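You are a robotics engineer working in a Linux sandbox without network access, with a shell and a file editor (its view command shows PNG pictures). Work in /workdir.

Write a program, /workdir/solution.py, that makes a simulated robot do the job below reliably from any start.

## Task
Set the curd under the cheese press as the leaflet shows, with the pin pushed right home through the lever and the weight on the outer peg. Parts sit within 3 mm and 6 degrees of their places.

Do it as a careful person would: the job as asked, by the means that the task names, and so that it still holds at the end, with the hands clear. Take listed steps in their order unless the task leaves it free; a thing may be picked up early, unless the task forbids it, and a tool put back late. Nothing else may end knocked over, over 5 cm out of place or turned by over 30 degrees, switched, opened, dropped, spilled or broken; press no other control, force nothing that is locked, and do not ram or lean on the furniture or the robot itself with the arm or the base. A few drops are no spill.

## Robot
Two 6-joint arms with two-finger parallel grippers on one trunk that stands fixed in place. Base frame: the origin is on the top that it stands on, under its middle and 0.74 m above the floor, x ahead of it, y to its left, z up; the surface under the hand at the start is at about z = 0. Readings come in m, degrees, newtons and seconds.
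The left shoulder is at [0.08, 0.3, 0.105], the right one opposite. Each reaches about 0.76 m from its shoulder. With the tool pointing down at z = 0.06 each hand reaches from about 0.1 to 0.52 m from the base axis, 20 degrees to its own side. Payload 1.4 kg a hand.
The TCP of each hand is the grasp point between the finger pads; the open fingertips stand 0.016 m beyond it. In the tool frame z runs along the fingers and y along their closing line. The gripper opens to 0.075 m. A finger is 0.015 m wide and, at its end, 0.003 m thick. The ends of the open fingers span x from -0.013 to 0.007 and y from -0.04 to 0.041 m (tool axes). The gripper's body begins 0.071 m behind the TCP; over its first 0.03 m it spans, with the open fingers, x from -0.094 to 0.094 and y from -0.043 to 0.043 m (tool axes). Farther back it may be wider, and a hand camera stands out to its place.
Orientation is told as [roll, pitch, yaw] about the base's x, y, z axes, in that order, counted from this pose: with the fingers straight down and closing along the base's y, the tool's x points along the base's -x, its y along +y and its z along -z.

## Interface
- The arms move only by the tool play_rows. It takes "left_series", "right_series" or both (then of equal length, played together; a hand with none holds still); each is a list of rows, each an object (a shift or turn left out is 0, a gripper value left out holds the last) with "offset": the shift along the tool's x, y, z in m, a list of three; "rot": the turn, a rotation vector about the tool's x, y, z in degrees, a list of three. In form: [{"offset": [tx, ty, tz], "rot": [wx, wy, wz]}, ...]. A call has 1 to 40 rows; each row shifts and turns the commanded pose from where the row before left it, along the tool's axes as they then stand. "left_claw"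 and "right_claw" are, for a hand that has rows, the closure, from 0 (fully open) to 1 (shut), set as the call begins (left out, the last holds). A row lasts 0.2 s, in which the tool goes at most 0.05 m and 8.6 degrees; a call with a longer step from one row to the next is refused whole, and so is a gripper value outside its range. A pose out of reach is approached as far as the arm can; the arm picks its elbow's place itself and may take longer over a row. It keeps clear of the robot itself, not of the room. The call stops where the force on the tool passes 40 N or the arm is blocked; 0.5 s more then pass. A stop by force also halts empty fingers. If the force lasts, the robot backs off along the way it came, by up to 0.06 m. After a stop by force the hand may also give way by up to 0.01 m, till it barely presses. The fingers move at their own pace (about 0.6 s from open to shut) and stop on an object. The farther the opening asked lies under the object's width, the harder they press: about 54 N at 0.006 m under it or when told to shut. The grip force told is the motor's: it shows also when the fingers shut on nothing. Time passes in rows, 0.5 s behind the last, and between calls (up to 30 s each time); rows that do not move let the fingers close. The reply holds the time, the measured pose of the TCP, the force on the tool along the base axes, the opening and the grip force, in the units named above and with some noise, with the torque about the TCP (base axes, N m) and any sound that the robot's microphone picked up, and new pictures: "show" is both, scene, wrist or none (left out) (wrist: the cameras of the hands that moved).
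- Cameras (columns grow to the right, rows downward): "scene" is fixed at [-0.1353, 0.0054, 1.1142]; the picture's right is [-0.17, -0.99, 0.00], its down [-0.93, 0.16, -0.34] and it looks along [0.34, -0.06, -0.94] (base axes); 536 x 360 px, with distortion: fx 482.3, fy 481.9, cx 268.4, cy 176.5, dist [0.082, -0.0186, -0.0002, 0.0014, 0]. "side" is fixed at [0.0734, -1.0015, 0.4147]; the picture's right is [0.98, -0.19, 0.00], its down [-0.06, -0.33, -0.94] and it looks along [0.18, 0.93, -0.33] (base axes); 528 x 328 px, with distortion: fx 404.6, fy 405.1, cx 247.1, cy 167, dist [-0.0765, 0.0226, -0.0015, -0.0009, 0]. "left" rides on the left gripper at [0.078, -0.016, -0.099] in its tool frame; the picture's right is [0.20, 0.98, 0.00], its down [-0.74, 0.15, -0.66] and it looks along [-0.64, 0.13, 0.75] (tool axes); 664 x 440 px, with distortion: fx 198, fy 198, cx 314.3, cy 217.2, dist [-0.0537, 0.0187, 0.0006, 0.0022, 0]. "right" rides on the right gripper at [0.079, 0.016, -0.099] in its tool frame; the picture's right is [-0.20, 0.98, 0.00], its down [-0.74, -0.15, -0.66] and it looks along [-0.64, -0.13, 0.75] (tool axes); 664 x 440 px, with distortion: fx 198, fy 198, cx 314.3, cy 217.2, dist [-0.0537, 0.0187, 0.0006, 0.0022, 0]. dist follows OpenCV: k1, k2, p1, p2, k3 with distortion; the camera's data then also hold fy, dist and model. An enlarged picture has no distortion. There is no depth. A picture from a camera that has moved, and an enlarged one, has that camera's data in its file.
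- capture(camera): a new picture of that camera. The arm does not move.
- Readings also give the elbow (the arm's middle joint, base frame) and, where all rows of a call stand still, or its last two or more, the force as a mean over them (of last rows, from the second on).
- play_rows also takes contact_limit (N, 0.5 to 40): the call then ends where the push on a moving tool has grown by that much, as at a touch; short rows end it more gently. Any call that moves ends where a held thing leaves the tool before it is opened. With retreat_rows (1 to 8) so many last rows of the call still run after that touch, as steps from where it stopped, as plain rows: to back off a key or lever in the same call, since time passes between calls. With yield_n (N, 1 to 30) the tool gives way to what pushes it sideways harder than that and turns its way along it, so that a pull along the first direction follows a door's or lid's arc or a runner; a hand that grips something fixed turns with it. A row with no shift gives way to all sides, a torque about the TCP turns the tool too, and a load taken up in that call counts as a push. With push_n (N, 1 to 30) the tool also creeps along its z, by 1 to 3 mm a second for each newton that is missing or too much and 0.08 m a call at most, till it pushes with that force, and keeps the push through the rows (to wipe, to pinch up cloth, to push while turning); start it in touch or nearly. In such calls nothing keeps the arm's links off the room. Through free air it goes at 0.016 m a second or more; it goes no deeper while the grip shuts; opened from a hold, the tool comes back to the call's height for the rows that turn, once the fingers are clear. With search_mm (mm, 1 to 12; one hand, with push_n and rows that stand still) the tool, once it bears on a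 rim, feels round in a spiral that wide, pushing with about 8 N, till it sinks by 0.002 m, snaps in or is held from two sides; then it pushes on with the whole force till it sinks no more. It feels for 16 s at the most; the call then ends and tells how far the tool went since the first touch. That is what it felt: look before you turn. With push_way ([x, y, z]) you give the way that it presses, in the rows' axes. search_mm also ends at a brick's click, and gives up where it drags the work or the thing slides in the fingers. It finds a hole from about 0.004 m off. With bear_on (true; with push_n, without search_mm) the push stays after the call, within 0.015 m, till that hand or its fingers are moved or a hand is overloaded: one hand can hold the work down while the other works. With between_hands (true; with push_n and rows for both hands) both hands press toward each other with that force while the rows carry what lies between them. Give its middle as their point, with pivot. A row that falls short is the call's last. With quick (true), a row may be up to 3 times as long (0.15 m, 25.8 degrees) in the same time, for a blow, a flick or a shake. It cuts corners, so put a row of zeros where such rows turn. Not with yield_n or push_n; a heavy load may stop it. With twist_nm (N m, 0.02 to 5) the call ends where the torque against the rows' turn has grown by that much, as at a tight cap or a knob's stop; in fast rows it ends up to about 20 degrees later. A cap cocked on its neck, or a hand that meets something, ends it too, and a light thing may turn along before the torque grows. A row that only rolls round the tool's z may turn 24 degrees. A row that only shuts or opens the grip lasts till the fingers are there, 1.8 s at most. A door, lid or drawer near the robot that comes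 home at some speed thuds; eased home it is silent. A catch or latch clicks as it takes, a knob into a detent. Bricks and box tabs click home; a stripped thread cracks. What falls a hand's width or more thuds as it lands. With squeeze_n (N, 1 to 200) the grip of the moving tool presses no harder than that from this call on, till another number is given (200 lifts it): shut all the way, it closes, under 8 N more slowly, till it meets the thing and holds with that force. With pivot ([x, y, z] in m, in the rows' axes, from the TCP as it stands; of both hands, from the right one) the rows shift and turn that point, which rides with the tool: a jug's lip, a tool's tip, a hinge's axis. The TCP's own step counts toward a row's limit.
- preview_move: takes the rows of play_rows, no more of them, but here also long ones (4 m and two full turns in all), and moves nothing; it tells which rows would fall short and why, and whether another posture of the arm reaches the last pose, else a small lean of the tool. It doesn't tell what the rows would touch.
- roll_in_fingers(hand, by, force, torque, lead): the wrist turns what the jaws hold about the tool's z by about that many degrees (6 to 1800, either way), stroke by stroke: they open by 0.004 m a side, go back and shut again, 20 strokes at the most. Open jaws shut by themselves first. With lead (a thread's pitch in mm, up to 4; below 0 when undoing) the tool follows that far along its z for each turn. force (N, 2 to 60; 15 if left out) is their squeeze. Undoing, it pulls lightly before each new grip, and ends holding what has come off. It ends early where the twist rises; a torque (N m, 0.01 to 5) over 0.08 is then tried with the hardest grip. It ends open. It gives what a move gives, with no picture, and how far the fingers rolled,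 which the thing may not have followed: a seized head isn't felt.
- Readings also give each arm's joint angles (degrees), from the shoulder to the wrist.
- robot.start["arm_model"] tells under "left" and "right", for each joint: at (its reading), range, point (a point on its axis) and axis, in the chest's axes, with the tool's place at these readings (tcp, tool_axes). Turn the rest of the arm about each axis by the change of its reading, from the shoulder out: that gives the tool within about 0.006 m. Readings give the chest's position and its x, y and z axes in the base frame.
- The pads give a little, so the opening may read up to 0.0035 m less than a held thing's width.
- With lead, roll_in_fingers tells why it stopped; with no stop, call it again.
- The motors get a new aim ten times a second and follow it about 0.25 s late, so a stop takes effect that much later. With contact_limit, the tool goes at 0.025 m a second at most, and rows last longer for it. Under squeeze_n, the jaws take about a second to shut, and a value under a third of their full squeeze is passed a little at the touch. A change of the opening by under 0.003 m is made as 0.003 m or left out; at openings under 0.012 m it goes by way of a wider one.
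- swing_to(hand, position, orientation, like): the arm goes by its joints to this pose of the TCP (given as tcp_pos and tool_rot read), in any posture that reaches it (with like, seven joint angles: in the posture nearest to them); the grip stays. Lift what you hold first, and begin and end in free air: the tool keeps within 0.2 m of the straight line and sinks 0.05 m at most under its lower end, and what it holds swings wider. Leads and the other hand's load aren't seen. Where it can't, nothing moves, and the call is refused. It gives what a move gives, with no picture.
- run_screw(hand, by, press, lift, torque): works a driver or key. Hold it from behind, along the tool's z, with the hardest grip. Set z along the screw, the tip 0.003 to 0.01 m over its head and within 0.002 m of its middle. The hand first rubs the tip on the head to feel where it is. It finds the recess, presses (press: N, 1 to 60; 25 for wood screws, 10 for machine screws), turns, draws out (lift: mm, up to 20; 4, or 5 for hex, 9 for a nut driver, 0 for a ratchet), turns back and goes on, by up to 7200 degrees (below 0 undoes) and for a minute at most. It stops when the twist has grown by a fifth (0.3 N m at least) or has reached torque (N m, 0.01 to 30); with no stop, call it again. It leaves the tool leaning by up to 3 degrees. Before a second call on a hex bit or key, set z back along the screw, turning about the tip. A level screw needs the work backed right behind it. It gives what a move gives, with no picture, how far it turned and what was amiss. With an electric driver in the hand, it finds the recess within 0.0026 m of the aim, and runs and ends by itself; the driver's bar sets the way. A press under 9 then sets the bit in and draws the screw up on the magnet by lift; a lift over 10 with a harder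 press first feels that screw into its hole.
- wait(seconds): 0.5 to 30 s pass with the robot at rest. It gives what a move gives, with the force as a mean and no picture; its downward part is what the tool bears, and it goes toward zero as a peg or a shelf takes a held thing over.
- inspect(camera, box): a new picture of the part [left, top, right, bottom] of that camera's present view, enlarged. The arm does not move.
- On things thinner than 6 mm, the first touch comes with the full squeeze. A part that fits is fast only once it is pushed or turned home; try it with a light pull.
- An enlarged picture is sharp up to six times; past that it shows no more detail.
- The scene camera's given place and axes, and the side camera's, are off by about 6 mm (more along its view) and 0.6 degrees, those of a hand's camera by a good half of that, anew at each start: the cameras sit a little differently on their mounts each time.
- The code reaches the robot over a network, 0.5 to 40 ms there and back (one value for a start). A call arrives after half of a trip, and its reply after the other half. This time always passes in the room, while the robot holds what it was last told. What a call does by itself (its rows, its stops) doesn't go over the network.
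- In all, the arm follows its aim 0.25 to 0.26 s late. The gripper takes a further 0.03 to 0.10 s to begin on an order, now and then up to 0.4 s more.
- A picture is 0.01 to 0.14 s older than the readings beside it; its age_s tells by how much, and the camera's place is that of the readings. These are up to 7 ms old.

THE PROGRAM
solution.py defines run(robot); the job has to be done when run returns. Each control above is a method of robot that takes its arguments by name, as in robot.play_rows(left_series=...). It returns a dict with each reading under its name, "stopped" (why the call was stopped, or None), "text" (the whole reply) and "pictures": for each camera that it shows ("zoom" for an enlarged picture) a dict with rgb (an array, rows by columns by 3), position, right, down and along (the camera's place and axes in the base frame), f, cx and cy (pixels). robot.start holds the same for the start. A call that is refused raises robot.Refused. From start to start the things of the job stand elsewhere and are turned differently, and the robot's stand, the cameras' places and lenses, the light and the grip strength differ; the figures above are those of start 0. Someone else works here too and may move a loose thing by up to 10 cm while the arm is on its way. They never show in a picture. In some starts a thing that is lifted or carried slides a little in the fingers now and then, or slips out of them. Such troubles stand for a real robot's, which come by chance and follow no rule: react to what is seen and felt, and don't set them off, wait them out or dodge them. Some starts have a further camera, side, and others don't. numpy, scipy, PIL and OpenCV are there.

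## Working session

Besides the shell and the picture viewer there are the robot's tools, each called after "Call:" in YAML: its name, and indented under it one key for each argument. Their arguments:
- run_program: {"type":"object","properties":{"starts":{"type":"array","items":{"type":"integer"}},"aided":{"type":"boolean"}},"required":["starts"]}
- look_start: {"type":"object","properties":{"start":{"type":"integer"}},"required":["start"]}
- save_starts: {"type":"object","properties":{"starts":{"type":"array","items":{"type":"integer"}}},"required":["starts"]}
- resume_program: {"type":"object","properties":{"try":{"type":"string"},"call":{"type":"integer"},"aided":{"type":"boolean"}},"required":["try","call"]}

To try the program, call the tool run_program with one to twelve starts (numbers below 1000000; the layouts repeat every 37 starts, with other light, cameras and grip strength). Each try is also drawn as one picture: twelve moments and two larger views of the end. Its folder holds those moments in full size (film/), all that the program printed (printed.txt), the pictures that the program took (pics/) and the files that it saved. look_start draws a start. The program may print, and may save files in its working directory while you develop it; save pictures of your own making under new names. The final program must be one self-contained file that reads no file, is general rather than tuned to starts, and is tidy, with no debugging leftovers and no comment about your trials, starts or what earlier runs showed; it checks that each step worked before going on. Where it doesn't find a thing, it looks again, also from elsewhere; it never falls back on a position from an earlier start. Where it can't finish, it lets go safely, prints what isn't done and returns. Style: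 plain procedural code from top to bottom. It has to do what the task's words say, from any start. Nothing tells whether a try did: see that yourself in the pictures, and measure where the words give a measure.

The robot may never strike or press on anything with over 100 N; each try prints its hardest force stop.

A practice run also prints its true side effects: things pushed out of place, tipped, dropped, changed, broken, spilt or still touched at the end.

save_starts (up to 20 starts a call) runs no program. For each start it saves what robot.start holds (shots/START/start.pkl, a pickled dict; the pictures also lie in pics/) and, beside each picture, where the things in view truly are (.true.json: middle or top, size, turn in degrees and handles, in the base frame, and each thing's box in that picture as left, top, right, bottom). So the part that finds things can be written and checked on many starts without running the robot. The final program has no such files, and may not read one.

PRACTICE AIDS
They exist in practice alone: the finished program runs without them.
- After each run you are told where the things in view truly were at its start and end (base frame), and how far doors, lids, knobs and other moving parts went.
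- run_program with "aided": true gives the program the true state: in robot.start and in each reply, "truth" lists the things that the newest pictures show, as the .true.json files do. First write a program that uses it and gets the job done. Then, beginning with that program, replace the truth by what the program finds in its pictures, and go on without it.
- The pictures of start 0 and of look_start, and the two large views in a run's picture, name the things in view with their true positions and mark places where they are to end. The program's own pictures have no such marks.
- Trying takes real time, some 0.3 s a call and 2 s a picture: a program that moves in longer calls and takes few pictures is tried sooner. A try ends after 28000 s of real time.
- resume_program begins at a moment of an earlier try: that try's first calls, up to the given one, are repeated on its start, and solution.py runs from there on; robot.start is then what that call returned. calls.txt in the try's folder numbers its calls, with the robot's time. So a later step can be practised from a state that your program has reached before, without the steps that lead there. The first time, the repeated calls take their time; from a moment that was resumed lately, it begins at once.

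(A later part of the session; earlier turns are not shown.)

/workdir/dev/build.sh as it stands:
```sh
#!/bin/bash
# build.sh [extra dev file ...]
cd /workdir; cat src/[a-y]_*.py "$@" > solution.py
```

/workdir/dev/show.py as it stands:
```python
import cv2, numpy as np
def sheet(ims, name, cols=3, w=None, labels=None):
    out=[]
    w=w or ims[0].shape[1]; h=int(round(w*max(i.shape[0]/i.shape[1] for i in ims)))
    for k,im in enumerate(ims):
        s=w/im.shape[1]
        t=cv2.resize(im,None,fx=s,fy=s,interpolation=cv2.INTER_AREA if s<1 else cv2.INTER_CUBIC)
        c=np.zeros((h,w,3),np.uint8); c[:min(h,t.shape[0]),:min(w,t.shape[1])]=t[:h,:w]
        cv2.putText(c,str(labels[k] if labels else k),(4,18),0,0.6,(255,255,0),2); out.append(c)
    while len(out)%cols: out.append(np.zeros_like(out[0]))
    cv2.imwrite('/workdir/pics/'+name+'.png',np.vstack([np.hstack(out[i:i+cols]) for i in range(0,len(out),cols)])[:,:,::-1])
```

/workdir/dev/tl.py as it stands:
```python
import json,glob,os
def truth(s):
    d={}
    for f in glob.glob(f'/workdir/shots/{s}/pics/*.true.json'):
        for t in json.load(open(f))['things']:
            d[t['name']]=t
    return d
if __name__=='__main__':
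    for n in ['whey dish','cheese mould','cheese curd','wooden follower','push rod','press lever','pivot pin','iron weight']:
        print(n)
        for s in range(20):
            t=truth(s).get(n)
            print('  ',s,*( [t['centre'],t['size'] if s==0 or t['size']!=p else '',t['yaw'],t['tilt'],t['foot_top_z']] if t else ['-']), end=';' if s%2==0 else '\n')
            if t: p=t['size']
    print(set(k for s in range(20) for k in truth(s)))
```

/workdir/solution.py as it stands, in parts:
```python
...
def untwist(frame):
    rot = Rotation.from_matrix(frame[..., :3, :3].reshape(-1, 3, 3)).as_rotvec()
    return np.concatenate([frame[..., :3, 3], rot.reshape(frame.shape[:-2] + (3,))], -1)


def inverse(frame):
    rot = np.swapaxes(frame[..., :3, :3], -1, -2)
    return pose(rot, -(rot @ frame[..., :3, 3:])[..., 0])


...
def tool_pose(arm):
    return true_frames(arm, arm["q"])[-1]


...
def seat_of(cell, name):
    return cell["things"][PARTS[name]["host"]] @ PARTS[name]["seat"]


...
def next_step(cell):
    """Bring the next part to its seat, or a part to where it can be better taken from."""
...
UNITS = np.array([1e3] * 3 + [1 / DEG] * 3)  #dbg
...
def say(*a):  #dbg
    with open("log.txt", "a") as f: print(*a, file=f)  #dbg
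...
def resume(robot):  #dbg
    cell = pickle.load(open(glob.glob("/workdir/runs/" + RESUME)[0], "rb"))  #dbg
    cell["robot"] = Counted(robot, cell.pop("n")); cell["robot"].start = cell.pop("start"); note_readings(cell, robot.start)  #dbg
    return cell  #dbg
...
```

```bash
cd /workdir; ls dev; python - <<E
import json,glob
f=sorted(glob.glob('shots/0/pics/*scene*.true.json')+glob.glob('shots/0/*scene*.true.json'))
print(f)
d=json.load(open(f[0]))
print(json.dumps(d)[:1500])
E
cat dev/x_*.py 2>/dev/null | head -60
```

```text
ba.py
ba1.pkl
ba2.py
ba3.py
build.sh
e1.py
e2.py
e3.py
ed.py
err.py
err2.py
go.sh
gr.py
gr2.py
kin.py
lg.sh
load.py
log.txt
mk.sh
mot.py
r_all.py
r_dish.py
r_pin.py
refine.py
show.py
sn.py
surv.py
t_c.py
t_col.py
t_curd.py
t_err3.py
t_err4.py
t_f9.py
t_f9b.py
t_feet.py
t_g.py
t_lev.py
t_m2.py
t_map.py
t_mem.py
t_mem2.py
t_park.py
t_plan.py
t_post.py
t_rod.py
t_search.py
t_self.py
t_self2.py
t_self3.py
t_self4.py
t_self5.py
t_self6.py
t_self7.py
t_self8.py
t_tone.py
t_why.py
tl.py
tp.sh
views8.pkl
vis.py
x1.py
x2.py
x3.py
x4.py
x5.py
x6.py
x_push.py
x_swing.py
['shots/0/pics/000_scene.true.json']
{"time_s": 0.0, "things": [{"name": "whey dish", "centre": [0.366, 0.279, 0.011], "size": [0.1, 0.1, 0.022], "yaw": 107.0, "tilt": 0, "foot_top_z": [0.0, 0.022], "box": [97, 135, 142, 176]}, {"name": "cheese mould", "centre": [0.405, -0.037, 0.035], "size": [0.06, 0.06, 0.07], "yaw": 160.0, "tilt": 0, "foot_top_z": [0.0, 0.07], "box": [231, 100, 256, 134]}, {"name": "cheese curd", "centre": [0.247, 0.169, 0.031], "size": [0.051, 0.051, 0.048], "yaw": 98.0, "tilt": 0, "foot_top_z": [0.007, 0.055], "box": [156, 177, 180, 203]}, {"name": "wooden follower", "centre": [0.09, -0.454, 0.018], "size": [0.052, 0.052, 0.036], "yaw": 125.0, "tilt": 0, "foot_top_z":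 [0.0, 0.036], "box": [427, 202, 452, 224]}, {"name": "push rod", "centre": [0.137, -0.185, 0.022], "size": [0.024, 0.024, 0.044], "yaw": -126.0, "tilt": 0, "foot_top_z": [0.0, 0.044], "box": [321, 203, 331, 216]}, {"name": "press lever", "centre": [0.446, -0.326, 0.035], "size": [0.245, 0.03, 0.041], "yaw": -69.0, "tilt": 0, "foot_top_z": [0.014, 0.055], "box": [311, 71, 383, 114]}, {"name": "pivot pin", "centre": [0.318, -0.195, 0.01], "size": [0.02, 0.067, 0.02], "yaw": -40.0, "tilt": 0, "foot_top_z": [0.0, 0.02], "box": [300, 136, 326, 152]}, {"name": "iron weight", "centre": [0.284, -0.349, 0.023], "size": [0.045, 0.045, 0.045], "yaw": -163.0, "tilt": 0, "foot_top_z": [0.0, 0.045], "box": [367, 132, 382, 155]}, {"name": "lever rest", "centre": [0.447, -0.328, 0.007], "size": [0.172, 0.05, 0.014], "yaw": -69.0, "tilt": 0, 
def run(robot):
    cell = resume(robot); arm = cell["arms"]["right"]
    seat = seat_of(cell, "pin")
    out, tools = way_out("pin", seat), seat @ SPINS["pin"] @ PUSHES[:, None]
    back = 0.02
    routes = np.stack([shift(out * step) @ tools for step in (-0.005, back / 2, back)], 2)
    ratings = rate_routes(cell, arm, "pin", routes, tools[..., 2, 2] < 0.3, np.zeros(len(tools))) + 3 * (tools[..., :3, 2] @ -out)
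    set_fingers(cell, arm, 0)
    best = best_agreed(cell, arm, ratings, routes)
    travel(cell, arm, joints_for(arm, routes[best][-1]))
    tool = press_offset(cell, arm)[0] @ tools[best]
    print(tool[:3, 2])
    settle(cell, arm, shift(out * 0.004) @ tool, MM)
    way = (-out @ tool_pose(arm)[:3, :3]).tolist()
    for n in (10, 20, 30):
        r = cell["robot"].play_rows(right_series=[{"offset": [0, 0, 0]}] * 15, push_n=n, push_way=way)
        note_readings(cell, r)
        print(n, np.round(gap_between(tool_pose(arm), tool) * UNITS, 1), arm["force"], r["stopped"], [l for l in r["text"].split("\n") if not l.startswith(("left_", "right_", "chest"))])
    glide(cell, arm, shift(out * 0.03) @ tool, 0.008)
    for posture in viewpoints(cell, arm, "pin", seat):
        travel(cell, arm, posture); is_seated(cell, arm, "pin")
def swing(cell, arm, q):
    tool = link_frames(arm["hand"], q)[-1] @ inverse(DOWN)
    like = np.insert(np.degrees(q * JOINT_SIGNS[arm["hand"]]) + (0, 0, 0, 0, 90, 0), 2, 0)
    try:
        r = cell["robot"].swing_to(hand=arm["hand"], position=tool[:3, 3].tolist(), orientation=Rotation.from_matrix(tool[:3, :3]).as_euler("xyz", degrees=True).tolist(), like=like.tolist())
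    except cell["robot"].Refused as e:
        print("refused", e); return
    note_readings(cell, r)
    print(r["t"], arm["hand"], np.degrees(arm["q"] - q).round(1), r["stopped"], [l for l in r["text"].split("\n") if not l.startswith(("left", "right", "chest", "t:"))])
def run(robot):
    cell = set_up(robot)
    for arm in cell["arms"].values():
        for q in (LEANING_BACK[-1], READY, LEANING_BACK[-1], READY + np.radians([5, 0, 0, 0, 4, 3]), LEANING_BACK[-1]):
            swing(cell, arm, q)
```

```bash
cd /workdir; cat src/d_arms.py; sed -n 270,320p runs/025_start0/calls.txt | cut -c1-160
```

```text
# ---------------------------------------------------------------- the arms as they really stand
# An arm's errors are its joint offsets, its joints' give under gravity, its camera's mount and its foot.

MASSES = [(1, (0, 0, 0.132), 1.47), (2, (-0.054, 0, 0.122), 0.98), (3, (0, 0, 0.05), 0.46), (4, (0, 0, 0), 0.35), (5, (0, 0, 0.07), 0.7)]
USUAL_ERRORS = np.r_[np.zeros(6), np.array([0, 0.03, 0.03, 0.45, 0.45, 0.45]) * DEG, np.zeros(12)]
ERROR_SPREAD = np.r_[np.array([0.5, 0.5, 0.5, 3, 3, 3]) * DEG, np.array([0.01, 0.05, 0.05, 0.25, 0.25, 0.25]) * DEG,
                     np.array([3, 3, 6]) * MM, [0.3 * DEG] * 3, np.array([10, 10, 4]) * MM, [0.1 * DEG] * 3]
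OPEN = 75 * MM


def gravity_torques(hand, q, load):
    frames, torques = link_frames(hand, q), np.zeros(np.shape(q))
    for link, point, mass in MASSES + [(6, (0, 0, 0), load)]:
        where = frames[link][..., :3, :3] @ point + frames[link][..., :3, 3]
        for j, (_, axis) in enumerate(LINKS[:link + 1]):
            lever, way = where - frames[j][..., :3, 3], frames[j][..., :3, axis]
            torques[..., j] += 9.81 * mass * (lever[..., 0] * way[..., 1] - lever[..., 1] * way[..., 0])
    return torques


def joint_errors(arm, q):
    return arm["errors"][:6] + arm["errors"][6:12] * gravity_torques(arm["hand"], q, arm["load"])


def foot_pose(arm):
    return shift(SHOULDER[arm["hand"]]) @ twist(arm["errors"][18:]) @ shift(-SHOULDER[arm["hand"]])


def true_frames(arm, q):
    """Where the links and the tool are when the joints read q."""
    foot = foot_pose(arm)
    return [foot @ frame for frame in link_frames(arm["hand"], q + joint_errors(arm, q))]


def camera_mount(arm):
    return MOUNT[arm["hand"]] @ twist(arm["errors"][12:18])


def tool_pose(arm):
    return true_frames(arm, arm["q"])[-1]


def joints_for(arm, tool):
    """The joint readings at which the tool really has these poses."""
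    true = solve_joints(arm["hand"], inverse(foot_pose(arm)) @ tool)
    return true - joint_errors(arm, true - joint_errors(arm, true))


def posture_for(arm, tool):
    """Like joints_for; but where a joint would pass its limit, the tool leans a little, with the pads in their place."""
    low, high = LIMITS[arm["hand"]]
    q = joints_for(arm, tool)
    for _ in range(4):
        leaning = true_frames(arm, q.clip(low, high))[-1][..., :3, :3]
        q = joints_for(arm, pose(leaning, (tool @ PADS)[..., :3, 3]) @ inverse(PADS))
    return q.clip(low, high)


def joint_room(arm, q):
    """How far a posture is from the joints' limits and from having the wrist over the base axis; negative out of reach."""
    low, high = LIMITS[arm["hand"]]
    slopes = np.cumsum(q[..., 1:4], -1)
    out = 0.02 + np.sin(slopes) @ (0.264, 0.245, 0.074) - 0.06 * np.cos(slopes[..., 1])
    return np.nan_to_num(np.minimum(np.minimum(q - low, high - q).min(-1), 4 * (out - 0.07)), nan=-1)


def gripper_solids(gap):
    return PALM + [solid for side in (1, -1) for solid in placed(FINGER_HULLS[side], shift(side * gap / 2 * Y))]


def finger_pair(gap):
    finger = FINGER_BALLS + np.multiply.outer(gap, (0, 0.5, 0, 0))[..., None, :]
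    return np.concatenate([finger, finger * (1, -1, 1, 1)], -2)


def gripper_balls(gap):
    return np.vstack([PALM_BALLS, finger_pair(gap)])


def arm_solids(arm):
    frames = true_frames(arm, arm["q"])
    solids = [COLUMNS[arm["hand"]]] + placed(gripper_solids(arm["gap"]), frames[-1])
    for link, balls in LINK_BALLS.items():
        ends = carry(frames[link], balls[[0, -1], :3])
        way = unit(ends[1] - ends[0]) * 0.03
        solids.append(rod_between(ends[0] - way, ends[1] + way, balls[:, 3].max()))
    return solids


def middle_of(name, frame):
    return carry(frame, [BODIES[name]["middle"]])[..., 0, :]


def thing_solids(cell, but=()):
    return [solid for name, frame in cell["things"].items() if name not in but for solid in placed(BODIES[name]["solids"], frame)]


def obstacles(cell, arm, but=()):
    """All that the arm must keep clear of."""
    others = [solid for other in cell["arms"].values() if other is not arm for solid in arm_solids(other)]
    return TRUNK + cell["walls"] + others + thing_solids(cell, but)


def ball_clearance(frames, balls, solids, horizon=0.06):
    """Least distance of the balls, in each of the frames, from the table and the solids, up to the horizon."""
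    centres = carry(frames, balls[..., :3])
    radii = np.broadcast_to(balls[..., 3], centres.shape[:-1])
    least = np.minimum(centres[..., 2] - radii, horizon).min(-1)
    middle = centres.mean(-2)
    reach = (np.linalg.norm(centres - middle[..., None, :], axis=-1) + radii).max(-1)
    for solid in solids:
        near = distance_to(solid, middle) - reach < least
        if near.any():
            least[near] = np.minimum(least[near], (distance_to(solid, centres[near]) - radii[near]).min(-1))
    return least


def link_clearance(frames, solids):
    return np.min([ball_clearance(frames[link], balls, solids) for link, balls in LINK_BALLS.items()], axis=0)


def own_clearance(frames, balls):
    """Clearance of balls that ride with the tool from the arm's own upper arm and from the arms' bases."""
    upper = distance_to(UPPER_ARM, carry(inverse(frames[1]) @ frames[-1], balls[..., :3]))
    bases = [distance_to(base, carry(frames[-1], balls[..., :3])) for base in BASES]
    return (np.min(bases + [upper], axis=0) - balls[..., 3]).min(-1)


def load_balls(name, grip):
    """The skin of a part in the tool's frame, as balls without size."""
    return np.pad(carry(grip, BODIES[name]["skin"]), ((0, 0), (0, 1)))


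def clearance(arm, q, solids):
    """Clearance of the arm, with what it holds, in each of the postures."""
    frames = true_frames(arm, q)
    balls = gripper_balls(arm["gap"])
    if arm["held"]:
        balls = np.vstack([balls, load_balls(arm["held"], arm["grip"])])
    return np.min([link_clearance(frames, solids), own_clearance(frames, balls), ball_clearance(frames[-1], balls, solids)], axis=0)


270 356.1 s inspect
271 357.3 s play_rows
272 358.6 s play_rows
273 360.2 s play_rows
274 361.9 s play_rows
275 367.0 s play_rows
276 370.6 s play_rows
277 370.6 s inspect
278 371.4 s preview_move
279 371.4 s preview_move
280 375.0 s play_rows
281 375.0 s inspect
282 375.9 s preview_move
283 375.9 s preview_move
284 377.0 s play_rows
285 377.0 s inspect
286 377.9 s preview_move
287 377.9 s preview_move
288 378.7 s play_rows
289 380.6 s play_rows
290 382.1 s play_rows
291 383.6 s play_rows
292 383.6 s inspect
293 383.8 s preview_move
294 383.8 s preview_move
295 388.0 s play_rows
296 388.0 s inspect
297 389.0 s play_rows
298 389.0 s inspect
299 389.1 s inspect
300 389.9 s play_rows
301 390.6 s play_rows
302 391.3 s play_rows
303 392.0 s play_rows
304 393.2 s play_rows
305 394.1 s play_rows
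306 395.2 s play_rows
307 395.9 s play_rows
308 396.9 s play_rows
309 396.9 s inspect
310 398.1 s play_rows
311 399.0 s play_rows
312 399.8 s play_rows
313 399.8 s inspect
314 400.9 s play_rows
315 402.7 s play_rows
316 406.2 s play_rows
317 406.2 s inspect
318 406.3 s inspect
319 409.3 s preview_move
320 409.3 s preview_move
```

```bash
cd /workdir; cat > dev/x_lev.py <<'E'
_play = play
def play(cell, arm, tools, **options):
    out = _play(cell, arm, tools, **options)
    if cell.get("watch"):
        r = cell["robot"].r.capture(camera=arm["hand"])
        t = r["truth"]
        t = t["things"] if isinstance(t, dict) else t
        for th in t:
            if th["name"] in ("press lever",):
                est = tool_pose(arm) @ arm["grip"] if arm["held"] == "lever" else None
                say("TRUTH", {k: v for k, v in th.items() if k not in ("box", "name")}, arm["gap"], np.round(untwist(tool_pose(arm))[:3] * 1000, 1),
                    None if est is None else np.round(untwist(inverse(seat_of(cell, "lever")) @ est) * UNITS, 1))
    return out
_slide_in = slide_in
def slide_in(cell, arm, name, seat, way, aside):
    cell["watch"] = True
    say("seat", np.round(untwist(inverse(seat_of(cell, "lever")) @ seat) * UNITS, 1), np.round(untwist(cell["things"]["press"]) * UNITS, 1))
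    return _slide_in(cell, arm, name, seat, way, aside)
def run(robot):
    cell = resume(robot)
    next_step(cell)
E
dev/build.sh dev/x_lev.py; echo "RESUME='025_start0/cp274_lever*'" >> solution.py
```

```text
(no output)
```

Call:
resume_program:
  try: "025_start0"
  call: 274
  aided: true

```text
start 0: the program ran to its end; ended at 407 s after 59 calls; force stops 0; side effects: none; picture: runs/026_start0/film.png
truly, at the start (base frame, m): whey dish middle [0.366, 0.279, 0.011], turned 107.0 degrees; cheese mould middle [0.405, -0.037, 0.035], turned 160.0 degrees; cheese curd middle [0.247, 0.169, 0.031], turned 98.0 degrees; wooden follower middle [0.09, -0.454, 0.018], turned 125.0 degrees; push rod middle [0.137, -0.185, 0.022], turned -126.0 degrees; press lever middle [0.446, -0.326, 0.035], turned -69.0 degrees; pivot pin middle [0.318, -0.195, 0.01], turned -40.0 degrees; iron weight middle [0.284, -0.349, 0.023], turned -163.0 degrees; lever rest middle [0.447, -0.328, 0.007], turned -69.0 degrees; pin rest middle [0.3, -0.275, 0.014], turned -90.0 degrees; rod rest middle [0.205, -0.365, 0.01], turned -90.0 degrees; curd slate middle [0.208, 0.183, 0.004], turned -63.0 degrees; ripening cheese middle [0.6, -0.415, 0.034], turned -90.0 degrees; leaflet middle [0.589, 0.1, 0.133], turned -85.0 degrees; ripening cheese middle [0.6, -0.49, 0.034], turned -90.0 degrees; ripening slats middle [0.6, -0.49, 0.007], turned -90.0 degrees
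truly, at the end (base frame, m): whey dish middle [0.249, -0.035, 0.031], turned 61.0 degrees; cheese mould middle [0.249, -0.034, 0.059], turned -155.0 degrees; cheese curd middle [0.25, -0.035, 0.048], turned 142.0 degrees; wooden follower middle [0.249, -0.034, 0.09], turned -41.0 degrees; push rod middle [0.249, -0.034, 0.116], turned 174.0 degrees; press lever middle [0.25, -0.054, 0.158], turned -90.0 degrees; pivot pin middle [0.395, -0.026, 0.01], turned 10.0 degrees; iron weight middle [0.284, -0.349, 0.023], turned -163.0 degrees; curd slate middle [0.208, 0.183, 0.004], turned -63.0 degrees; pin rest middle [0.3, -0.275, 0.014], turned -90.0 degrees; rod rest middle [0.205, -0.365, 0.01], turned -90.0 degrees
```

```bash
cd /workdir; grep -v "^\[v" runs/026_start0/log.txt | tr -s ' ' | sed "s/'size.*'yaw'/yaw/; s/'foot_top_z'//" | cut -c1-220
```

```text
===== lever
choose pin [1.39 5.46] 7.96 right None
choose weight [-inf 5.69] 8.19 right None
choose lever [-inf 3.49] 5.99 right None
checkpoint 274 lever
look lever 0.77 [ 0.5 -0.3 -2.2 -1.7 -1.5 -1.2] [ 445.5 -326.5 34.2]
plan right 4.04 24 [ 1. 28. 91. 69. -18. -111.] vetoes 0
look lever 0.78 [-3.9 0.8 0.9 0.8 1. 1.3] [ 444.1 -325. 33.1]
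plan right 2.96 63 [ 2. 26. 93. 66. -9. -110.] vetoes 0
settle [ 0.76 -0.46 1.27 -0.12 -0.27 -0.21] 1
look lever 0.83 [ 1.1 -0.2 -0.3 -0. 0. -0. ] [ 445.1 -325.2 32.8]
plan right 3.5 63 [ 2. 27. 92. 66. -9. -110.] vetoes 0
settle [ 0.16 -0.49 -0.32 0.25 0.14 -0.31] 1
feel [-0.2 1.2 -1.2 0.2 0.3 -0.1] [ 3.2 -0.4 1.3] None
closed lever 0.0136 [-0.5 1.2 -0.8 0.2 0. 0.2]
grip lever 0.93 0.93 [-0.3 0.3 -0. 0.3 -0.2 0. ] 0.0136
plan right 1.69 0 [ 56. 15. 79. 79. -6. -35.] vetoes 0
grip lever 0.89 0.89 [-0.1 0. -0.2 -0.1 -0.1 0. ] 0.0136
press 0.85 [-1. 0.9 -0.3 0.1 0. -0. ]
grip lever 0.88 0.88 [-0. 0. -0.1 -0. -0.1 0. ] 0.0136
seat [-0.7 -0.9 -0.1 -0. 0.1 -0. ] [251.1 -35.1 0. -0. -0. -90.1]
TRUTH {'centre': [0.25, -0.059, 0.179], yaw: -90.0, 'tilt': 9, : [0.139, 0.219]} 0.0136 [249.9 -35.5 182.2] [ 4.8 -1.6 37.7 -0.2 9.6 0.2]
TRUTH {'centre': [0.25, -0.06, 0.178], yaw: -90.0, 'tilt': 9, : [0.139, 0.216]} 0.0136 [250.3 -36.8 180.6] [ 6.1 -0.5 35. 0.1 8.9 -0.3]
TRUTH {'centre': [0.25, -0.06, 0.178], yaw: -90.0, 'tilt': 9, : [0.139, 0.217]} 0.0136 [251.1 -37.2 180.7] [ 6.5 -0.2 35.4 0. 9.1 0. ]
TRUTH {'centre': [0.25, -0.06, 0.178], yaw: -90.0, 'tilt': 9, : [0.139, 0.217]} 0.0136 [250.4 -36.9 181. ] [ 6.2 -1. 35.7 0. 9.1 0.1]
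settle [-0.02 -0.18 0.36 -0.04 0.08 -0.13] 4
TRUTH {'centre': [0.25, -0.06, 0.175], yaw: -90.0, 'tilt': 6, : [0.141, 0.209]} 0.0136 [251. -36. 176.5] [ 5.2 -0.1 27.7 -0.1 6.7 -0.1]
TRUTH {'centre': [0.251, -0.06, 0.174], yaw: -90.0, 'tilt': 6, : [0.14, 0.208]} 0.0136 [252.4 -36.6 175.5] [ 5.7 1.5 26.5 -0.3 6.6 -0.2]
TRUTH {'centre': [0.249, -0.06, 0.173], yaw: -90.0, 'tilt': 6, : [0.139, 0.207]} 0.0136 [248.8 -36.5 174.8] [ 5.7 -2.4 25.8 0.2 6.6 -0. ]
TRUTH {'centre': [0.249, -0.06, 0.174], yaw: -90.0, 'tilt': 6, : [0.139, 0.208]} 0.0136 [249.2 -36.5 175.6] [ 5.7 -1.9 26.8 0.3 6.7 -0. ]
TRUTH {'centre': [0.25, -0.058, 0.17], yaw: -90.0, 'tilt': 5, : [0.139, 0.202]} 0.0136 [249.8 -34.5 171.9] [ 3.6 -1.6 21.3 -0.2 5.5 0.2]
feel [ 0.5 -1.1 -0.5 -0.4 -0.2 -0.2] [-2.8 -3.6 -4.3] None
grip lever 0.89 0.89 [ 0. -0. 0.1 0. 0. -0. ] 0.0136
inside lever [1.3 2.9 0.5]
TRUTH {'centre': [0.251, -0.057, 0.162], yaw: -90.0, 'tilt': 1, : [0.139, 0.184]} 0.0136 [250.8 -33.6 161.2] [ 3. -0.7 3.7 -0.1 0.9 0.2]
feel [-0.5 -0.5 -0.6 -0.1 -0. -0.2] [ 0.6 -1.4 -0.6] None
TRUTH {'centre': [0.25, -0.054, 0.161], yaw: -90.0, 'tilt': 1, : [0.139, 0.183]} 0.0136 [249.8 -30.5 160.2] [-0.1 -1.8 2.5 -0.2 0.8 0.2]
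TRUTH {'centre': [0.25, -0.054, 0.16], yaw: -90.0, 'tilt': 0, : [0.138, 0.181]} 0.0136 [250.6 -30.1 158.7] [-0.3 -0.5 -0.3 -0.1 -0.1 -0.1]
feel [-0.2 0.4 -0.1 0.1 -0. 0.1] [-2.2 -4.1 -2.7] None
grip lever 0.9 0.9 [ 0. 0. -0. -0. 0. -0.] 0.0136
inside lever [-0.2 0.5 0.2]
TRUTH {'centre': [0.25, -0.054, 0.158], yaw: -90.0, 'tilt': 0, : [0.137, 0.18]} 0.0266 [250.4 -30.2 158.8] [-0.1 -0.8 -0.2 -0.2 -0.1 -0.1]
TRUTH {'centre': [0.25, -0.054, 0.158], yaw: -90.0, 'tilt': 0, : [0.137, 0.18]} 0.0266 [250.2 -36.6 202.1] None
TRUTH {'centre': [0.25, -0.054, 0.158], yaw: -90.0, 'tilt': 0, : [0.137, 0.18]} 0.0266 [156.5 -28.9 256.2] None
press 0.83 [0.2 0.8 0.5 0.2 0. 0.1]
placed lever [0.74 0.71 0.98] [-0.1 1. -1. -0.2 -0.3 -1.1]
seated lever [-1. 1. 1.2]
```

```bash
cd /workdir/dev; cat sn.py; python sn.py 0:-2 2 800 on_lever host_lever 2>&1 | tail -3
```

```text
from load import *
# sn.py start[:k] cols width pattern...
a=sys.argv[1].split(':'); d=rundir(a[0],int(a[1]) if len(a)>1 else -1); fs=[f for p in sys.argv[4:] for f in sorted(glob.glob(f'{d}/v*{p}*.pkl'))]
sheet([snapim(f) for f in fs],'a',cols=int(sys.argv[2]),w=int(sys.argv[3]),labels=[f.split('/')[-1][1:-4] for f in fs])
```

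```bash
cd /workdir; cat src/c_vision.py; cat dev/load.py
```

```text
# ---------------------------------------------------------------- pictures
# A view is a pinhole picture with its camera's pose ("at") and the solids that may hide things in it.

def camera_pose(picture):
    return pose(Rotation.from_matrix(np.c_[picture["right"], picture["down"], picture["along"]]).as_matrix(), picture["position"])


def make_view(picture, at, hiders):
    rgb, focal = picture["rgb"], picture["f"]
    if picture.get("dist") is not None:
        lens = [np.array([[focal, 0, picture["cx"]], [0, fy, picture["cy"]], [0, 0, 1]]) for fy in (picture.get("fy", focal), focal)]
        maps = cv2.initUndistortRectifyMap(lens[0], np.array(picture["dist"]), None, lens[1], rgb.shape[1::-1], cv2.CV_32FC1)
        rgb = cv2.remap(rgb, *maps, cv2.INTER_LINEAR, borderMode=cv2.BORDER_REPLICATE)
    return dict(rgb=rgb, log=np.log(rgb.astype(np.float32) + 12), f=focal, centre=np.array([picture["cx"], picture["cy"]]),
                covered=np.pad(np.ones(np.subtract(rgb.shape[:2], 6), np.uint8), 3), at=at, hiders=hiders, cache={})


def pixels(view, points):
    local = (points - view["at"][:3, 3]) @ view["at"][:3, :3]
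    return view["f"] * local[..., :2] / np.maximum(local[..., 2:], 1e-3) + view["centre"]


def rays_through(view, pixel):
    flat = (pixel - view["centre"]) / view["f"]
    return unit(np.concatenate([flat, np.ones_like(flat[..., :1])], -1)) @ view["at"][:3, :3].T


def in_picture(view, pixel):
    return sample(view["covered"], pixel) > 0.5


def pixel_sizes(view, points):
    """The size of a pixel at each point, in a few steps."""
    depths = np.log2(np.maximum((points - view["at"][:3, 3]) @ view["at"][:3, 2], 0.02))
    return 2 ** (depths.mean() + np.round(depths - depths.mean())) / view["f"]


def sample(image, pixel):
    """Values of an image at any array of pixels."""
    flat = pixel.reshape(-1, 2).clip(-1, 4000).astype(np.float32)
    rows = np.resize(flat, (len(flat) // 1000 + 1, 1000, 2))
    values = cv2.remap(image, rows, None, cv2.INTER_LINEAR, borderMode=cv2.BORDER_REPLICATE)
    return values.reshape((-1,) + image.shape[2:])[:len(flat)].reshape(pixel.shape[:-1] + image.shape[2:])


def in_sight(eye, points, solids, inset=0.3 * MM):
    """Which points no solid hides from the eye."""
    free = np.ones(len(points), bool)
    centres, sizes = np.reshape([solid["at"][:3, 3] for solid in solids], (-1, 3)) - eye, np.array([solid["size"] for solid in solids])
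    for batch in batches(len(points), 5000):
        some = points[batch]
        rays, length = unit(eye - some), np.linalg.norm(eye - some, axis=-1)
        along = (-rays @ centres.T).clip(0, length[:, None])
        near = (centres ** 2).sum(1) + along * (along + 2 * rays @ centres.T) < (sizes - inset) ** 2
        for k in np.flatnonzero(near.any(0)):
            free[batch][near[:, k]] &= ray_depth(solids[k], some[near[:, k]], rays[near[:, k]], inset) > length[near[:, k]]
    return free


def outline(view, shape, frame, others):
    """The edge samples that a view should show: points, pixels, pixel normals and weights."""
    eye = view["at"][:3, 3]
    edges = moved_edges(shape["edges"], frame)
    point, tangent, normal_a, normal_b = edges[:, 0:3], edges[:, 3:6], edges[:, 6:9], edges[:, 9:12]
    radius, side = edges[:, 12:13], edges[:, 13:14]
    sight = point - eye
    square = sight - tangent * (sight * tangent).sum(1, keepdims=True)
    across = unit(np.cross(tangent, square))
    across *= np.where(side != 0, side, np.sign((across * (normal_a + normal_b)).sum(1, keepdims=True) + 1e-9))
    near = np.minimum(radius / np.linalg.norm(square, axis=1, keepdims=True), 0.99)
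    points = point + radius * (across * np.sqrt(1 - near ** 2) - near * unit(square))
    front_a, front_b = (sight * normal_a).sum(1) < 0, (sight * normal_b).sum(1) < 0
    rim = (side[:, 0] != 0) | (front_a != front_b)
    keep = (rim | (front_a & front_b & (radius[:, 0] == 0))) & in_picture(view, pixels(view, points))
    points, tangent, rim = points[keep], tangent[keep], rim[keep]
    probes = points + 0.2 * MM * across[keep] * rim[:, None] + MM * unit(eye - points)
    keep = in_sight(eye, probes, placed(shape["solids"], frame) + others + view["hiders"])
    points, tangent, rim = points[keep], tangent[keep], rim[keep]
    pixel = pixels(view, points)
    way = unit(pixels(view, points + 0.1 * MM * tangent) - pixel)
    return points, pixel, way[:, ::-1] * (1, -1), np.where(rim, 1.0, 0.5)


def edge_field(view, blur):
    """Direction of the picture's edges (doubled angle), with their contrast levelled."""
    key = ("field", blur)
    if key not in view["cache"]:
        fine = max(0.8, blur / 4)
        light, xx, yy, xy = view["log"].mean(2), 0, 0, 0
        for k in range(4):
            image = cv2.GaussianBlur(2 * (view["log"][..., k] - light) if k < 3 else light, (0, 0), fine)
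            dx, dy = [cv2.Sobel(image, cv2.CV_32F, *order, scale=fine / 4) for order in ((1, 0), (0, 1))]
            xx, yy, xy = xx + dx * dx, yy + dy * dy, xy + dx * dy
        field = np.dstack([xx - yy, 2 * xy]) / (xx + yy + 0.06 ** 2)[..., None]
        view["cache"][key] = cv2.GaussianBlur(field, (0, 0), blur) * (0.7 + 0.7 * blur / fine)
    return view["cache"][key]


def edge_match(view, pixel, normal, blur):
    field = sample(edge_field(view, float(np.round(np.clip(blur, 1, 12)))), pixel)
    value = field[..., 0] * (normal[:, 0] ** 2 - normal[:, 1] ** 2) + field[..., 1] * 2 * normal[:, 0] * normal[:, 1]
    return np.minimum(value, 1) * in_picture(view, pixel)


def nearest_edges(view, pixel, normal, reach):
    """Offset to the best edge within reach along each normal, and how clear that edge is."""
    step = max(1, round(reach / 8))
    count = int(np.ceil(reach / step)) + 1
    if ("soft", step) not in view["cache"]:
        view["cache"]["soft", step] = cv2.GaussianBlur(view["log"], (0, 0), 0.7 * step)
    offsets = np.arange(-count - 1, count + 2)
    line = pixel[:, None] + step * offsets[:, None] * normal[:, None]
    beside = step * normal[:, None, ::-1] * (1, -1)
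    profile = sum(sample(view["cache"]["soft", step], line + k * beside) for k in (-2, 0, 2)) / 3
    change = profile[:, 2:] - profile[:, :-2]
    light = change.mean(2)
    strength = np.sqrt(light ** 2 + 4 * ((change - light[..., None]) ** 2).sum(2))
    before, here, after = strength[:, :-2], strength[:, 1:-1], strength[:, 2:]
    offsets = offsets[2:-2]
    merit = ((here >= before) & (here > after)) * here / (here + 0.15) * np.exp(-0.5 * (offsets / (0.6 * count)) ** 2)
    best = np.arange(len(pixel)), merit.argmax(1)
    fraction = 0.5 * (before - after)[best] / np.minimum((before - 2 * here + after)[best], -1e-6)
    clear = (merit[best] > 0) * np.clip((here[best] - 0.025) / 0.1, 0, 1)
    return (offsets[best[1]] + fraction.clip(-1, 1)) * step, clear


def fit_pose(shape, frame, view, others, prior, reaches):
    """Pull a shape onto the edges in a view, seeking them within ever shorter reaches (mm). The prior is a pose and its covariance.

    Gives the pose, what the edges alone tell of it (an information matrix), and the share of edges found.
    """
    stiff = np.linalg.inv(prior[1])
    for reach in np.array(reaches) * MM:
        points, pixel, normal, weight = outline(view, shape, frame, others)
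        if len(points) < 8:
            return frame, np.zeros((6, 6)), 0
        sizes, (offset, clear) = pixel_sizes(view, points), np.zeros((2, len(points)))
        for size in np.unique(sizes):
            band = sizes == size
            offset[band], clear[band] = nearest_edges(view, pixel[band], normal[band], max(reach / size, 2))
        local, aim, noise = carry(inverse(frame), points), (pixel * normal).sum(1) + offset, np.maximum(0.6, reach / sizes / 2.5)
        for _ in range(3):
            points = carry(frame, local)
            error = (pixels(view, points) * normal).sum(1) - aim
            eye = (points - view["at"][:3, 3]) @ view["at"][:3, :3]
            slope = view["f"] / eye[:, 2:] * np.c_[normal, -(normal * eye[:, :2]).sum(1) / eye[:, 2]] @ view["at"][:3, :3].T
            rows = np.c_[slope, np.cross(points - frame[:3, 3], slope)]
            trust = weight * clear / (1 + (error / noise) ** 2) ** 2 / noise ** 2 / 5
            told = rows.T @ (trust[:, None] * rows)
            frame = nudged(frame, -np.linalg.solve(told + stiff, rows.T @ (trust * error) + stiff @ gap_between(prior[0], frame)))
    found = (clear > 0.1) & (abs(error) < np.maximum(1, 0.35 * MM / sizes))
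    return frame, told, weight @ found / max(weight.sum(), 20)


def plan_view(tiles, at, hiders):
    """Join a camera's enlarged pictures into one that looks straight down at the table, a millimetre a pixel."""
    eye = at[:3, 3]
    plan = pose(np.array([-Y, -X, -Z]).T, eye)
    picture = dict(rgb=np.zeros((900, 1500, 3), np.uint8), f=eye[2] / MM, cx=750 - eye[1] / MM, cy=800 - eye[0] / MM)
    lens = np.array([[picture["f"], 0, picture["cx"]], [0, picture["f"], picture["cy"]], [0, 0, 1]])
    total, weight = np.zeros((900, 1500, 3), np.float32), np.full((900, 1500), 1e-6, np.float32)
    for tile in tiles:
        warp = lens @ plan[:3, :3].T @ at[:3, :3] @ np.linalg.inv([[tile["f"], 0, tile["cx"]], [0, tile["f"], tile["cy"]], [0, 0, 1]])
        inside = cv2.distanceTransform(np.pad(np.ones(np.subtract(tile["rgb"].shape[:2], 4), np.uint8), 2), cv2.DIST_L1, 3)
        share = cv2.warpPerspective(inside, warp, (1500, 900))
        total += share[..., None] * cv2.warpPerspective(tile["rgb"], warp, (1500, 900), flags=cv2.INTER_CUBIC)
        weight += share
    total /= weight[..., None]
    picture["rgb"] = cv2.convertScaleAbs(total)
    return dict(make_view(picture, plan, hiders), covered=np.pad(weight[1:-1, 1:-1] > 3, 1).astype(np.uint8))


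import glob, pickle, sys, time
for _f in sorted(glob.glob('/workdir/src/[a-y]_*.py')): exec(compile(open(_f).read(), _f, 'exec'))
say=print
from show import sheet
from tl import truth
np.set_printoptions(precision=2,suppress=True,linewidth=170)
def draw(v, shape, frame, others=[], scale=1, img=None, col=(0,255,0)):
    im = cv2.resize(v['rgb'], None, fx=scale, fy=scale, interpolation=cv2.INTER_CUBIC) if img is None else img
    _, u, n, w = outline(v, shape, frame, others)
    for a, b, s in zip(u, n, w):
        p = (a + 0.5) * scale - 0.5; t = np.array([b[1], -b[0]]) * 1.5
        cv2.line(im, tuple(np.round((p - t) * 8).astype(int)), tuple(np.round((p + t) * 8).astype(int)), col if s==1 else (0, 200, 255), 1, cv2.LINE_AA, 3)
    return im
def mask(v, solids, img=None):
    H,W=v['rgb'].shape[:2]; u=grid(np.arange(H),np.arange(W))[:,::-1]; r=rays_through(v,u); e=v['at'][:3,3]
    d=np.array([ray_depth(s,e,r) for s in solids]); m=np.where(np.isfinite(d.min(0)),d.argmin(0)+1,0).reshape(H,W)
    im=(v['rgb'] if img is None else img).copy(); b=(m!=np.roll(m,1,0))|(m!=np.roll(m,1,1)); im[b]=(0,255,0); return im
def start(s): return pickle.load(open(f'/workdir/shots/{s}/start.pkl','rb'))
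def snapv(f):
    d=pickle.load(open(f,'rb'))
    v=make_view(dict(rgb=d['rgb'],f=d['f'],cx=d['centre'][0],cy=d['centre'][1]),d['at'],d['hiders'])
    if 'ref' in d:
        t=d['tone']; g=t[0]-(t[1]-t[2])/3; v=toned(v,d['ref']-np.array([g+t[1],g,g-t[2]]))
    return d,v
def rundir(s,k=-1): return sorted(glob.glob(f'/workdir/runs/*_start{s}'))[k]
def snapim(f,scale=1):
    d,v=snapv(f); img=cv2.resize(v['rgb'],None,fx=scale,fy=scale,interpolation=cv2.INTER_CUBIC)
    for n,T in d['things'].items():
        if T is not None and n==d.get('name',n): draw(v,BODIES[n],T,thing_solids(d,[n]),scale=scale,img=img)
    return img
```

View /workdir/pics/a.png

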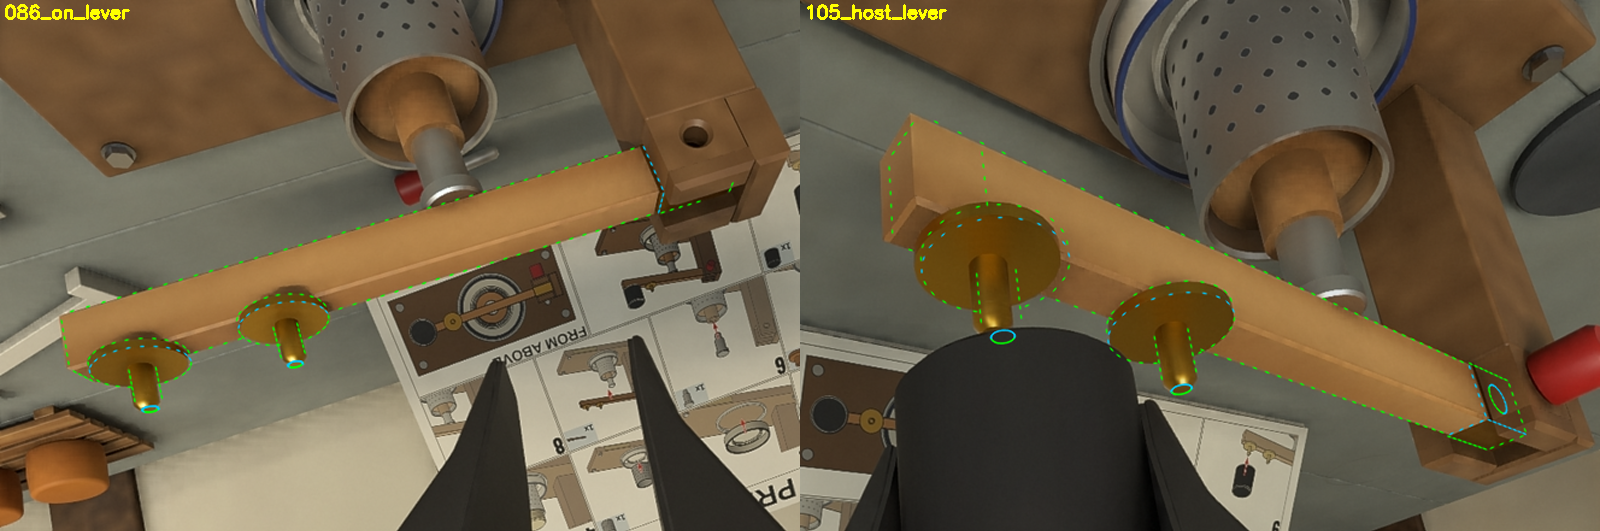

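```bash
cd /workdir; cat src/f_search.py
```

```text
# ---------------------------------------------------------------- finding things in a view

# Ranges of brightness, red over green and green over blue, as logarithms relative to the bare table.
COLOURS = {"wood": ((-1.6, 0.14, 0.14), (0.6, 0.42, 0.5)), "brass": ((-1.5, 0.05, 0.45), (0.8, 0.5, 1.8)),
           "orange": ((-1, 0.35, 0.42), (0.4, 0.6, 0.8)), "red": ((-1.5, 0.5, -0.25), (0.4, 2, 0.3)),
           "cream": ((0, -0.1, 0.03), (1.4, 0.1, 0.16)), "white": ((0.15, -0.14, -0.14), (1.4, 0.08, 0.08)),
           "grey": ((-2.5, -0.1, -0.12), (1.2, 0.12, 0.1)), "black": ((-3, -0.12, -0.14), (-0.25, 0.12, 0.08))}
PLACE_STEP = 0.0035
ANY_WAY, FACING = np.arange(0, 360, 20) * DEG, np.arange(-110, -69, 20) * DEG


def lying(name, rot=np.eye(4), lift=0.0, spins=(0,)):
    """Poses of a thing, turned so and resting at that height, with its first solid over the origin."""
    key = (rot @ BODIES[name]["solids"][0]["at"])[:3, 3]
    rest = shift((-key[0], -key[1], lift - carry(rot, BODIES[name]["skin"])[:, 2].min())) @ rot
    return [turn(2, spin) @ rest for spin in spins]


USUAL_LIES = {name: lying(name) for name in ("dish", "mould", "follower", "rod", "weight", "slate")}
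USUAL_LIES.update({name: lying(name, spins=FACING) for name in ("press", "leaflet", "cheeses")})
USUAL_LIES.update({name: lying(name, spins=ANY_WAY) for name in ("lever rest", "pin rest")})
USUAL_LIES["rod rest"] = lying("rod rest", spins=ANY_WAY[:5])
USUAL_LIES["curd"] = lying("curd") + lying("curd", lift=7 * MM) + lying("curd", turn(1, 13 * DEG), spins=ANY_WAY[::3])
USUAL_LIES["pin"] = lying("pin", turn(1, 90 * DEG), spins=ANY_WAY)
USUAL_LIES["lever"] = lying("lever", lift=14 * MM, spins=ANY_WAY)
ODD_LIES = {
    "dish": lying("dish", turn(1, 11 * DEG), spins=ANY_WAY[::2]),
    "mould": lying("mould", turn(1, 90 * DEG), spins=ANY_WAY[:9]),
    "curd": lying("curd", turn(1, 90 * DEG), spins=ANY_WAY[:9]),
    "follower": lying("follower", DOWN) + sum([lying("follower", turn(1, tilt * DEG), spins=ANY_WAY) for tilt in (20, 90, 120)], []),
    "rod": lying("rod", DOWN) + lying("rod", lift=6 * MM) + lying("rod", turn(1, 83 * DEG), spins=ANY_WAY),
    "lever": sum([lying("lever", turn(*how), spins=ANY_WAY) for how in ((0, 0), (0, 70 * DEG), (0, -70 * DEG), (1, 5 * DEG), (1, -5 * DEG))], []),
    "pin": lying("pin") + lying("pin", turn(1, 98 * DEG), spins=ANY_WAY) + lying("pin", turn(1, 90 * DEG), 13 * MM, ANY_WAY),
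    "weight": lying("weight", DOWN) + lying("weight", turn(1, 90 * DEG), spins=ANY_WAY),
}
FOUND, SURE = 0.38, 0.55


def table_colour(view, others):
    height, width = view["rgb"].shape[:2]
    pixel = grid(np.linspace(5, width - 5, 30), np.linspace(5, height - 5, 20))
    eye, rays = view["at"][:3, 3], rays_through(view, pixel)
    points = eye - rays * eye[2] / np.minimum(rays[:, 2:], -1e-3)
    bare = in_picture(view, pixel) & (abs(points[:, :2] - (0.3, 0)) < (0.4, 0.65)).all(1) & in_sight(eye, points, others + view["hiders"])
    return np.median(sample(view["log"], pixel[bare] if bare.sum() > 10 else pixel), axis=0)


def toned(view, reference):
    """The view with its colours told relative to the bare table's."""
    tone = cv2.GaussianBlur(view["log"], (0, 0), 1.2)
    tone -= reference
    return dict(view, tone=cv2.transform(tone, np.array([[1 / 3, 1 / 3, 1 / 3], [1, -1, 0], [0, 1, -1]])))


def colour_mask(view, colour):
    if colour not in view["cache"]:
        view["cache"][colour] = cv2.inRange(view["tone"], *COLOURS[colour])
    return view["cache"][colour]


def colour_match(view, shape, frame, others):
    """The share of a shape's visible surface that has its colours, and the share of the shape that is in view."""
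    eye, skin, others = view["at"][:3, 3], carry(frame, shape["skin"]), others + view["hiders"]
    corners = pixels(view, skin)
    shown = in_picture(view, corners) & in_sight(eye, skin + 2 * MM * unit(eye - skin), others)
    pixel = grid(*np.linspace(corners.min(0).clip(0), np.minimum(corners.max(0), view["rgb"].shape[1::-1]), 36).T)
    rays = rays_through(view, pixel)
    depths = np.array([ray_depth(solid, eye, rays, 0.5 * MM) for solid in placed(shape["solids"], frame)])
    hit = np.isfinite(depths.min(0)) & in_picture(view, pixel)
    hit[hit] = in_sight(eye, eye + rays[hit] * (depths.min(0)[hit, None] - 2 * MM), others)
    right = np.concatenate([sample(colour_mask(view, solid["colour"]), pixel[hit & (depths.argmin(0) == k)])
                            for k, solid in enumerate(shape["solids"]) if solid["colour"]])
    return right.sum() / 255 / max(len(right), 1), shown.mean()


def scan(view, shape, seed, frames, others, blur):
    """How well the shape's edges match the view at each of the poses near the seed."""
    points, _, normal, weight = outline(view, shape, seed, others)
    if len(points) < 8:
        return np.zeros(len(frames))
    few = np.linspace(0, len(points) - 1, min(len(points), 70)).round().astype(int)
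    sizes, local, total = pixel_sizes(view, points[few]), carry(inverse(seed), points), np.zeros(len(frames))
    for size in np.unique(sizes):
        band = few[sizes == size]
        for batch in batches(len(frames), 1000):
            total[batch] += edge_match(view, pixels(view, carry(frames[batch], local[band])), normal[band], blur / size) @ weight[band]
    return total / max(weight[few].sum(), 20)


def spun(shape, seed, places, step, half_turn):
    """The seed pose moved to each of the places, and spun a little about its first solid."""
    key = (seed @ shape["solids"][0]["at"])[:3, 3] * (1, 1, 0)
    reach = np.linalg.norm((carry(seed, shape["skin"]) - key)[:, :2], axis=1).max()
    spins = turn(2, span(half_turn, 1.5 * step / reach)) @ shift(-key) @ seed
    return (shift(np.pad(places, ((0, 0), (0, 1))))[:, None] @ spins).reshape(-1, 4, 4)


def backdrop(view, points, others):
    """A discount for points that show against a known thing, whose edges may deceive."""
    eye = view["at"][:3, 3]
    behind = eye + (points - eye) * (eye[2] - MM) / np.maximum(eye[2] - points[:, 2:], 0.02)
    return np.where(in_sight(eye, behind, others + view["hiders"]), 1, 0.7)


def candidates(view, name, lies, places, others, step):
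    """The best-matching poses, spread over the places, where the thing's colour shows."""
    shape, eye = BODIES[name], view["at"][:3, 3]
    key_solid = shape["solids"][0]
    mask = cv2.blur(colour_mask(view, key_solid["colour"]), (9, 9))
    found, free = [], {}
    for lie in lies:
        height = round((lie @ key_solid["at"])[2, 3], 3)
        if height not in free:
            keys = np.pad(places, ((0, 0), (0, 1)), constant_values=height)
            keys = keys[(sample(mask, pixels(view, keys)) > 100) & in_picture(view, pixels(view, keys))]
            keys = keys[in_sight(eye, keys, others + view["hiders"], -2 * MM)]
            free[height] = keys[:, :2], backdrop(view, keys, others)
        spots, discount = free[height]
        patches = spots // (0.2 * eye[2]) @ (1, 1000)
        for patch in np.unique(patches):
            here = patches == patch
            seed = shift(np.r_[spots[here].mean(0), 0]) @ lie
            frames = spun(shape, seed, spots[here], step, 9 * DEG * (len(lies) > 1))
            scores = scan(view, shape, seed, frames, others, 0.7 * step).reshape(here.sum(), -1) * discount[here, None]
            found.append((scores.max(), frames[scores.argmax()].copy()))
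    found.sort(key=lambda item: -item[0])
    return [frame for _, frame in found[:40] if not overlaps(name, frame, others)][:8]


def merit(view, name, frame, others, share):
    """How sure it is that the thing lies so, from 0 to 1."""
    shape = BODIES[name]
    colours, shown = colour_match(view, shape, frame, others)
    edges = scan(view, shape, frame, frame[None], others, MM)[0]
    discount = backdrop(view, carry(frame, shape["skin"]), others).mean()
    return (share + max(edges, 0)) / 2 * min(1, 0.2 + 1.3 * colours) * min(1, 0.3 + 0.9 * shown) * discount


def overlaps(name, frame, others):
    """Whether a thing would be partly inside another."""
    skin = carry(frame, BODIES[name]["skin"])
    near = [solid for solid in others if distance_to(solid, frame[:3, 3]) < 2 * BODIES[name]["size"]]
    depth = np.min([distance_to(solid, skin) for solid in near] + [np.ones(len(skin))], axis=0)
    return depth.min() < -6 * MM or (depth < -0.5 * MM).mean() > 0.15


def search(view, name, lies, places, others, step):
    """The likeliest pose of a thing that lies in one of these ways at one of the places, and its merit."""
    shape, best = BODIES[name], (0, None)
    for frame in candidates(view, name, lies, places, others, step):
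        key = (frame @ shape["solids"][0]["at"])[:2, 3]
        frames = spun(shape, frame, key + grid(span(step, step / 3), span(step, step / 3)), step / 3, 2 * DEG)
        frame = frames[scan(view, shape, frame, frames, others, step / 4).argmax()]
        prior = frame, spread((5 * MM, 5 * MM, 1.5 * MM), np.array([2, 2, 5]) * DEG)
        frame, _, share = fit_pose(shape, frame, view, others, prior, (2, 1.5, 1))
        best = max(best, (merit(view, name, frame, others, share), frame), key=lambda item: item[0])
    return best


def search_any_way(cell, view, name, places, others):
    """Search for a thing as it usually lies; failing that, as it may lie after a fall, also on the press's board."""
    finds = [search(view, name, USUAL_LIES[name], places, others, PLACE_STEP)]
    if finds[0][0] < SURE and name in ODD_LIES:
        board = placed(BODIES["press"]["solids"], cell["things"]["press"])[0]
        on_board = distance_to(board, np.pad(places, ((0, 0), (0, 1)), constant_values=0.01)) < 0
        raised = shift(21 * MM * Z) @ (USUAL_LIES[name] + ODD_LIES[name])
        for lies, where in ((ODD_LIES[name], places), (raised, places[on_board])):
            worth, frame = search(view, name, lies, where, others, PLACE_STEP)
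            finds.append((0.9 * worth, frame))
    return max(finds, key=lambda find: find[0])


def refit(view, name, frame, others):
    """Fit a thing anew that is about where it was thought to be. Gives its merit, its pose and the share of its edges found."""
    shape, tilts = BODIES[name], span(1, 1) * 4 * MM / BODIES[name]["size"]
    turns = grid([0], span(6, 2) * DEG, span(4, 2) * DEG) if name == "lever" else grid(tilts, tilts, [0])
    turned = frame @ shift(shape["middle"]) @ twist(np.pad(turns, ((0, 0), (3, 0)))) @ shift(-shape["middle"])
    starts, fits = [frame], []
    for height in span(0.014, 0.007):
        frames = shift(grid(span(0.012, 0.002), span(0.012, 0.002), [height]))[:, None] @ turned
        above = carry(turned, shape["skin"])[..., 2].min(1) + height > -5 * MM
        if above.any():
            scores = scan(view, shape, frame, frames[:, above].reshape(-1, 4, 4), others, 1.5 * MM).reshape(len(frames), -1)
            starts.append(frames[:, above].reshape(-1, 4, 4)[(scores - 0.2 * abs(turns[above]).sum(1)).argmax()])
    for start in starts:
        prior = start, spread_at(start, start @ shift(shape["middle"]), spread((4 * MM, 4 * MM, 3 * MM), 3 * DEG))
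        fitted, _, share = fit_pose(shape, start, view, others, prior, (4, 3, 2, 1.5, 1, 0.7))
        fits.append((merit(view, name, fitted, others, share) * (1 if start is frame else 0.95), fitted, share))
    return max(fits, key=lambda fit: fit[0])
```

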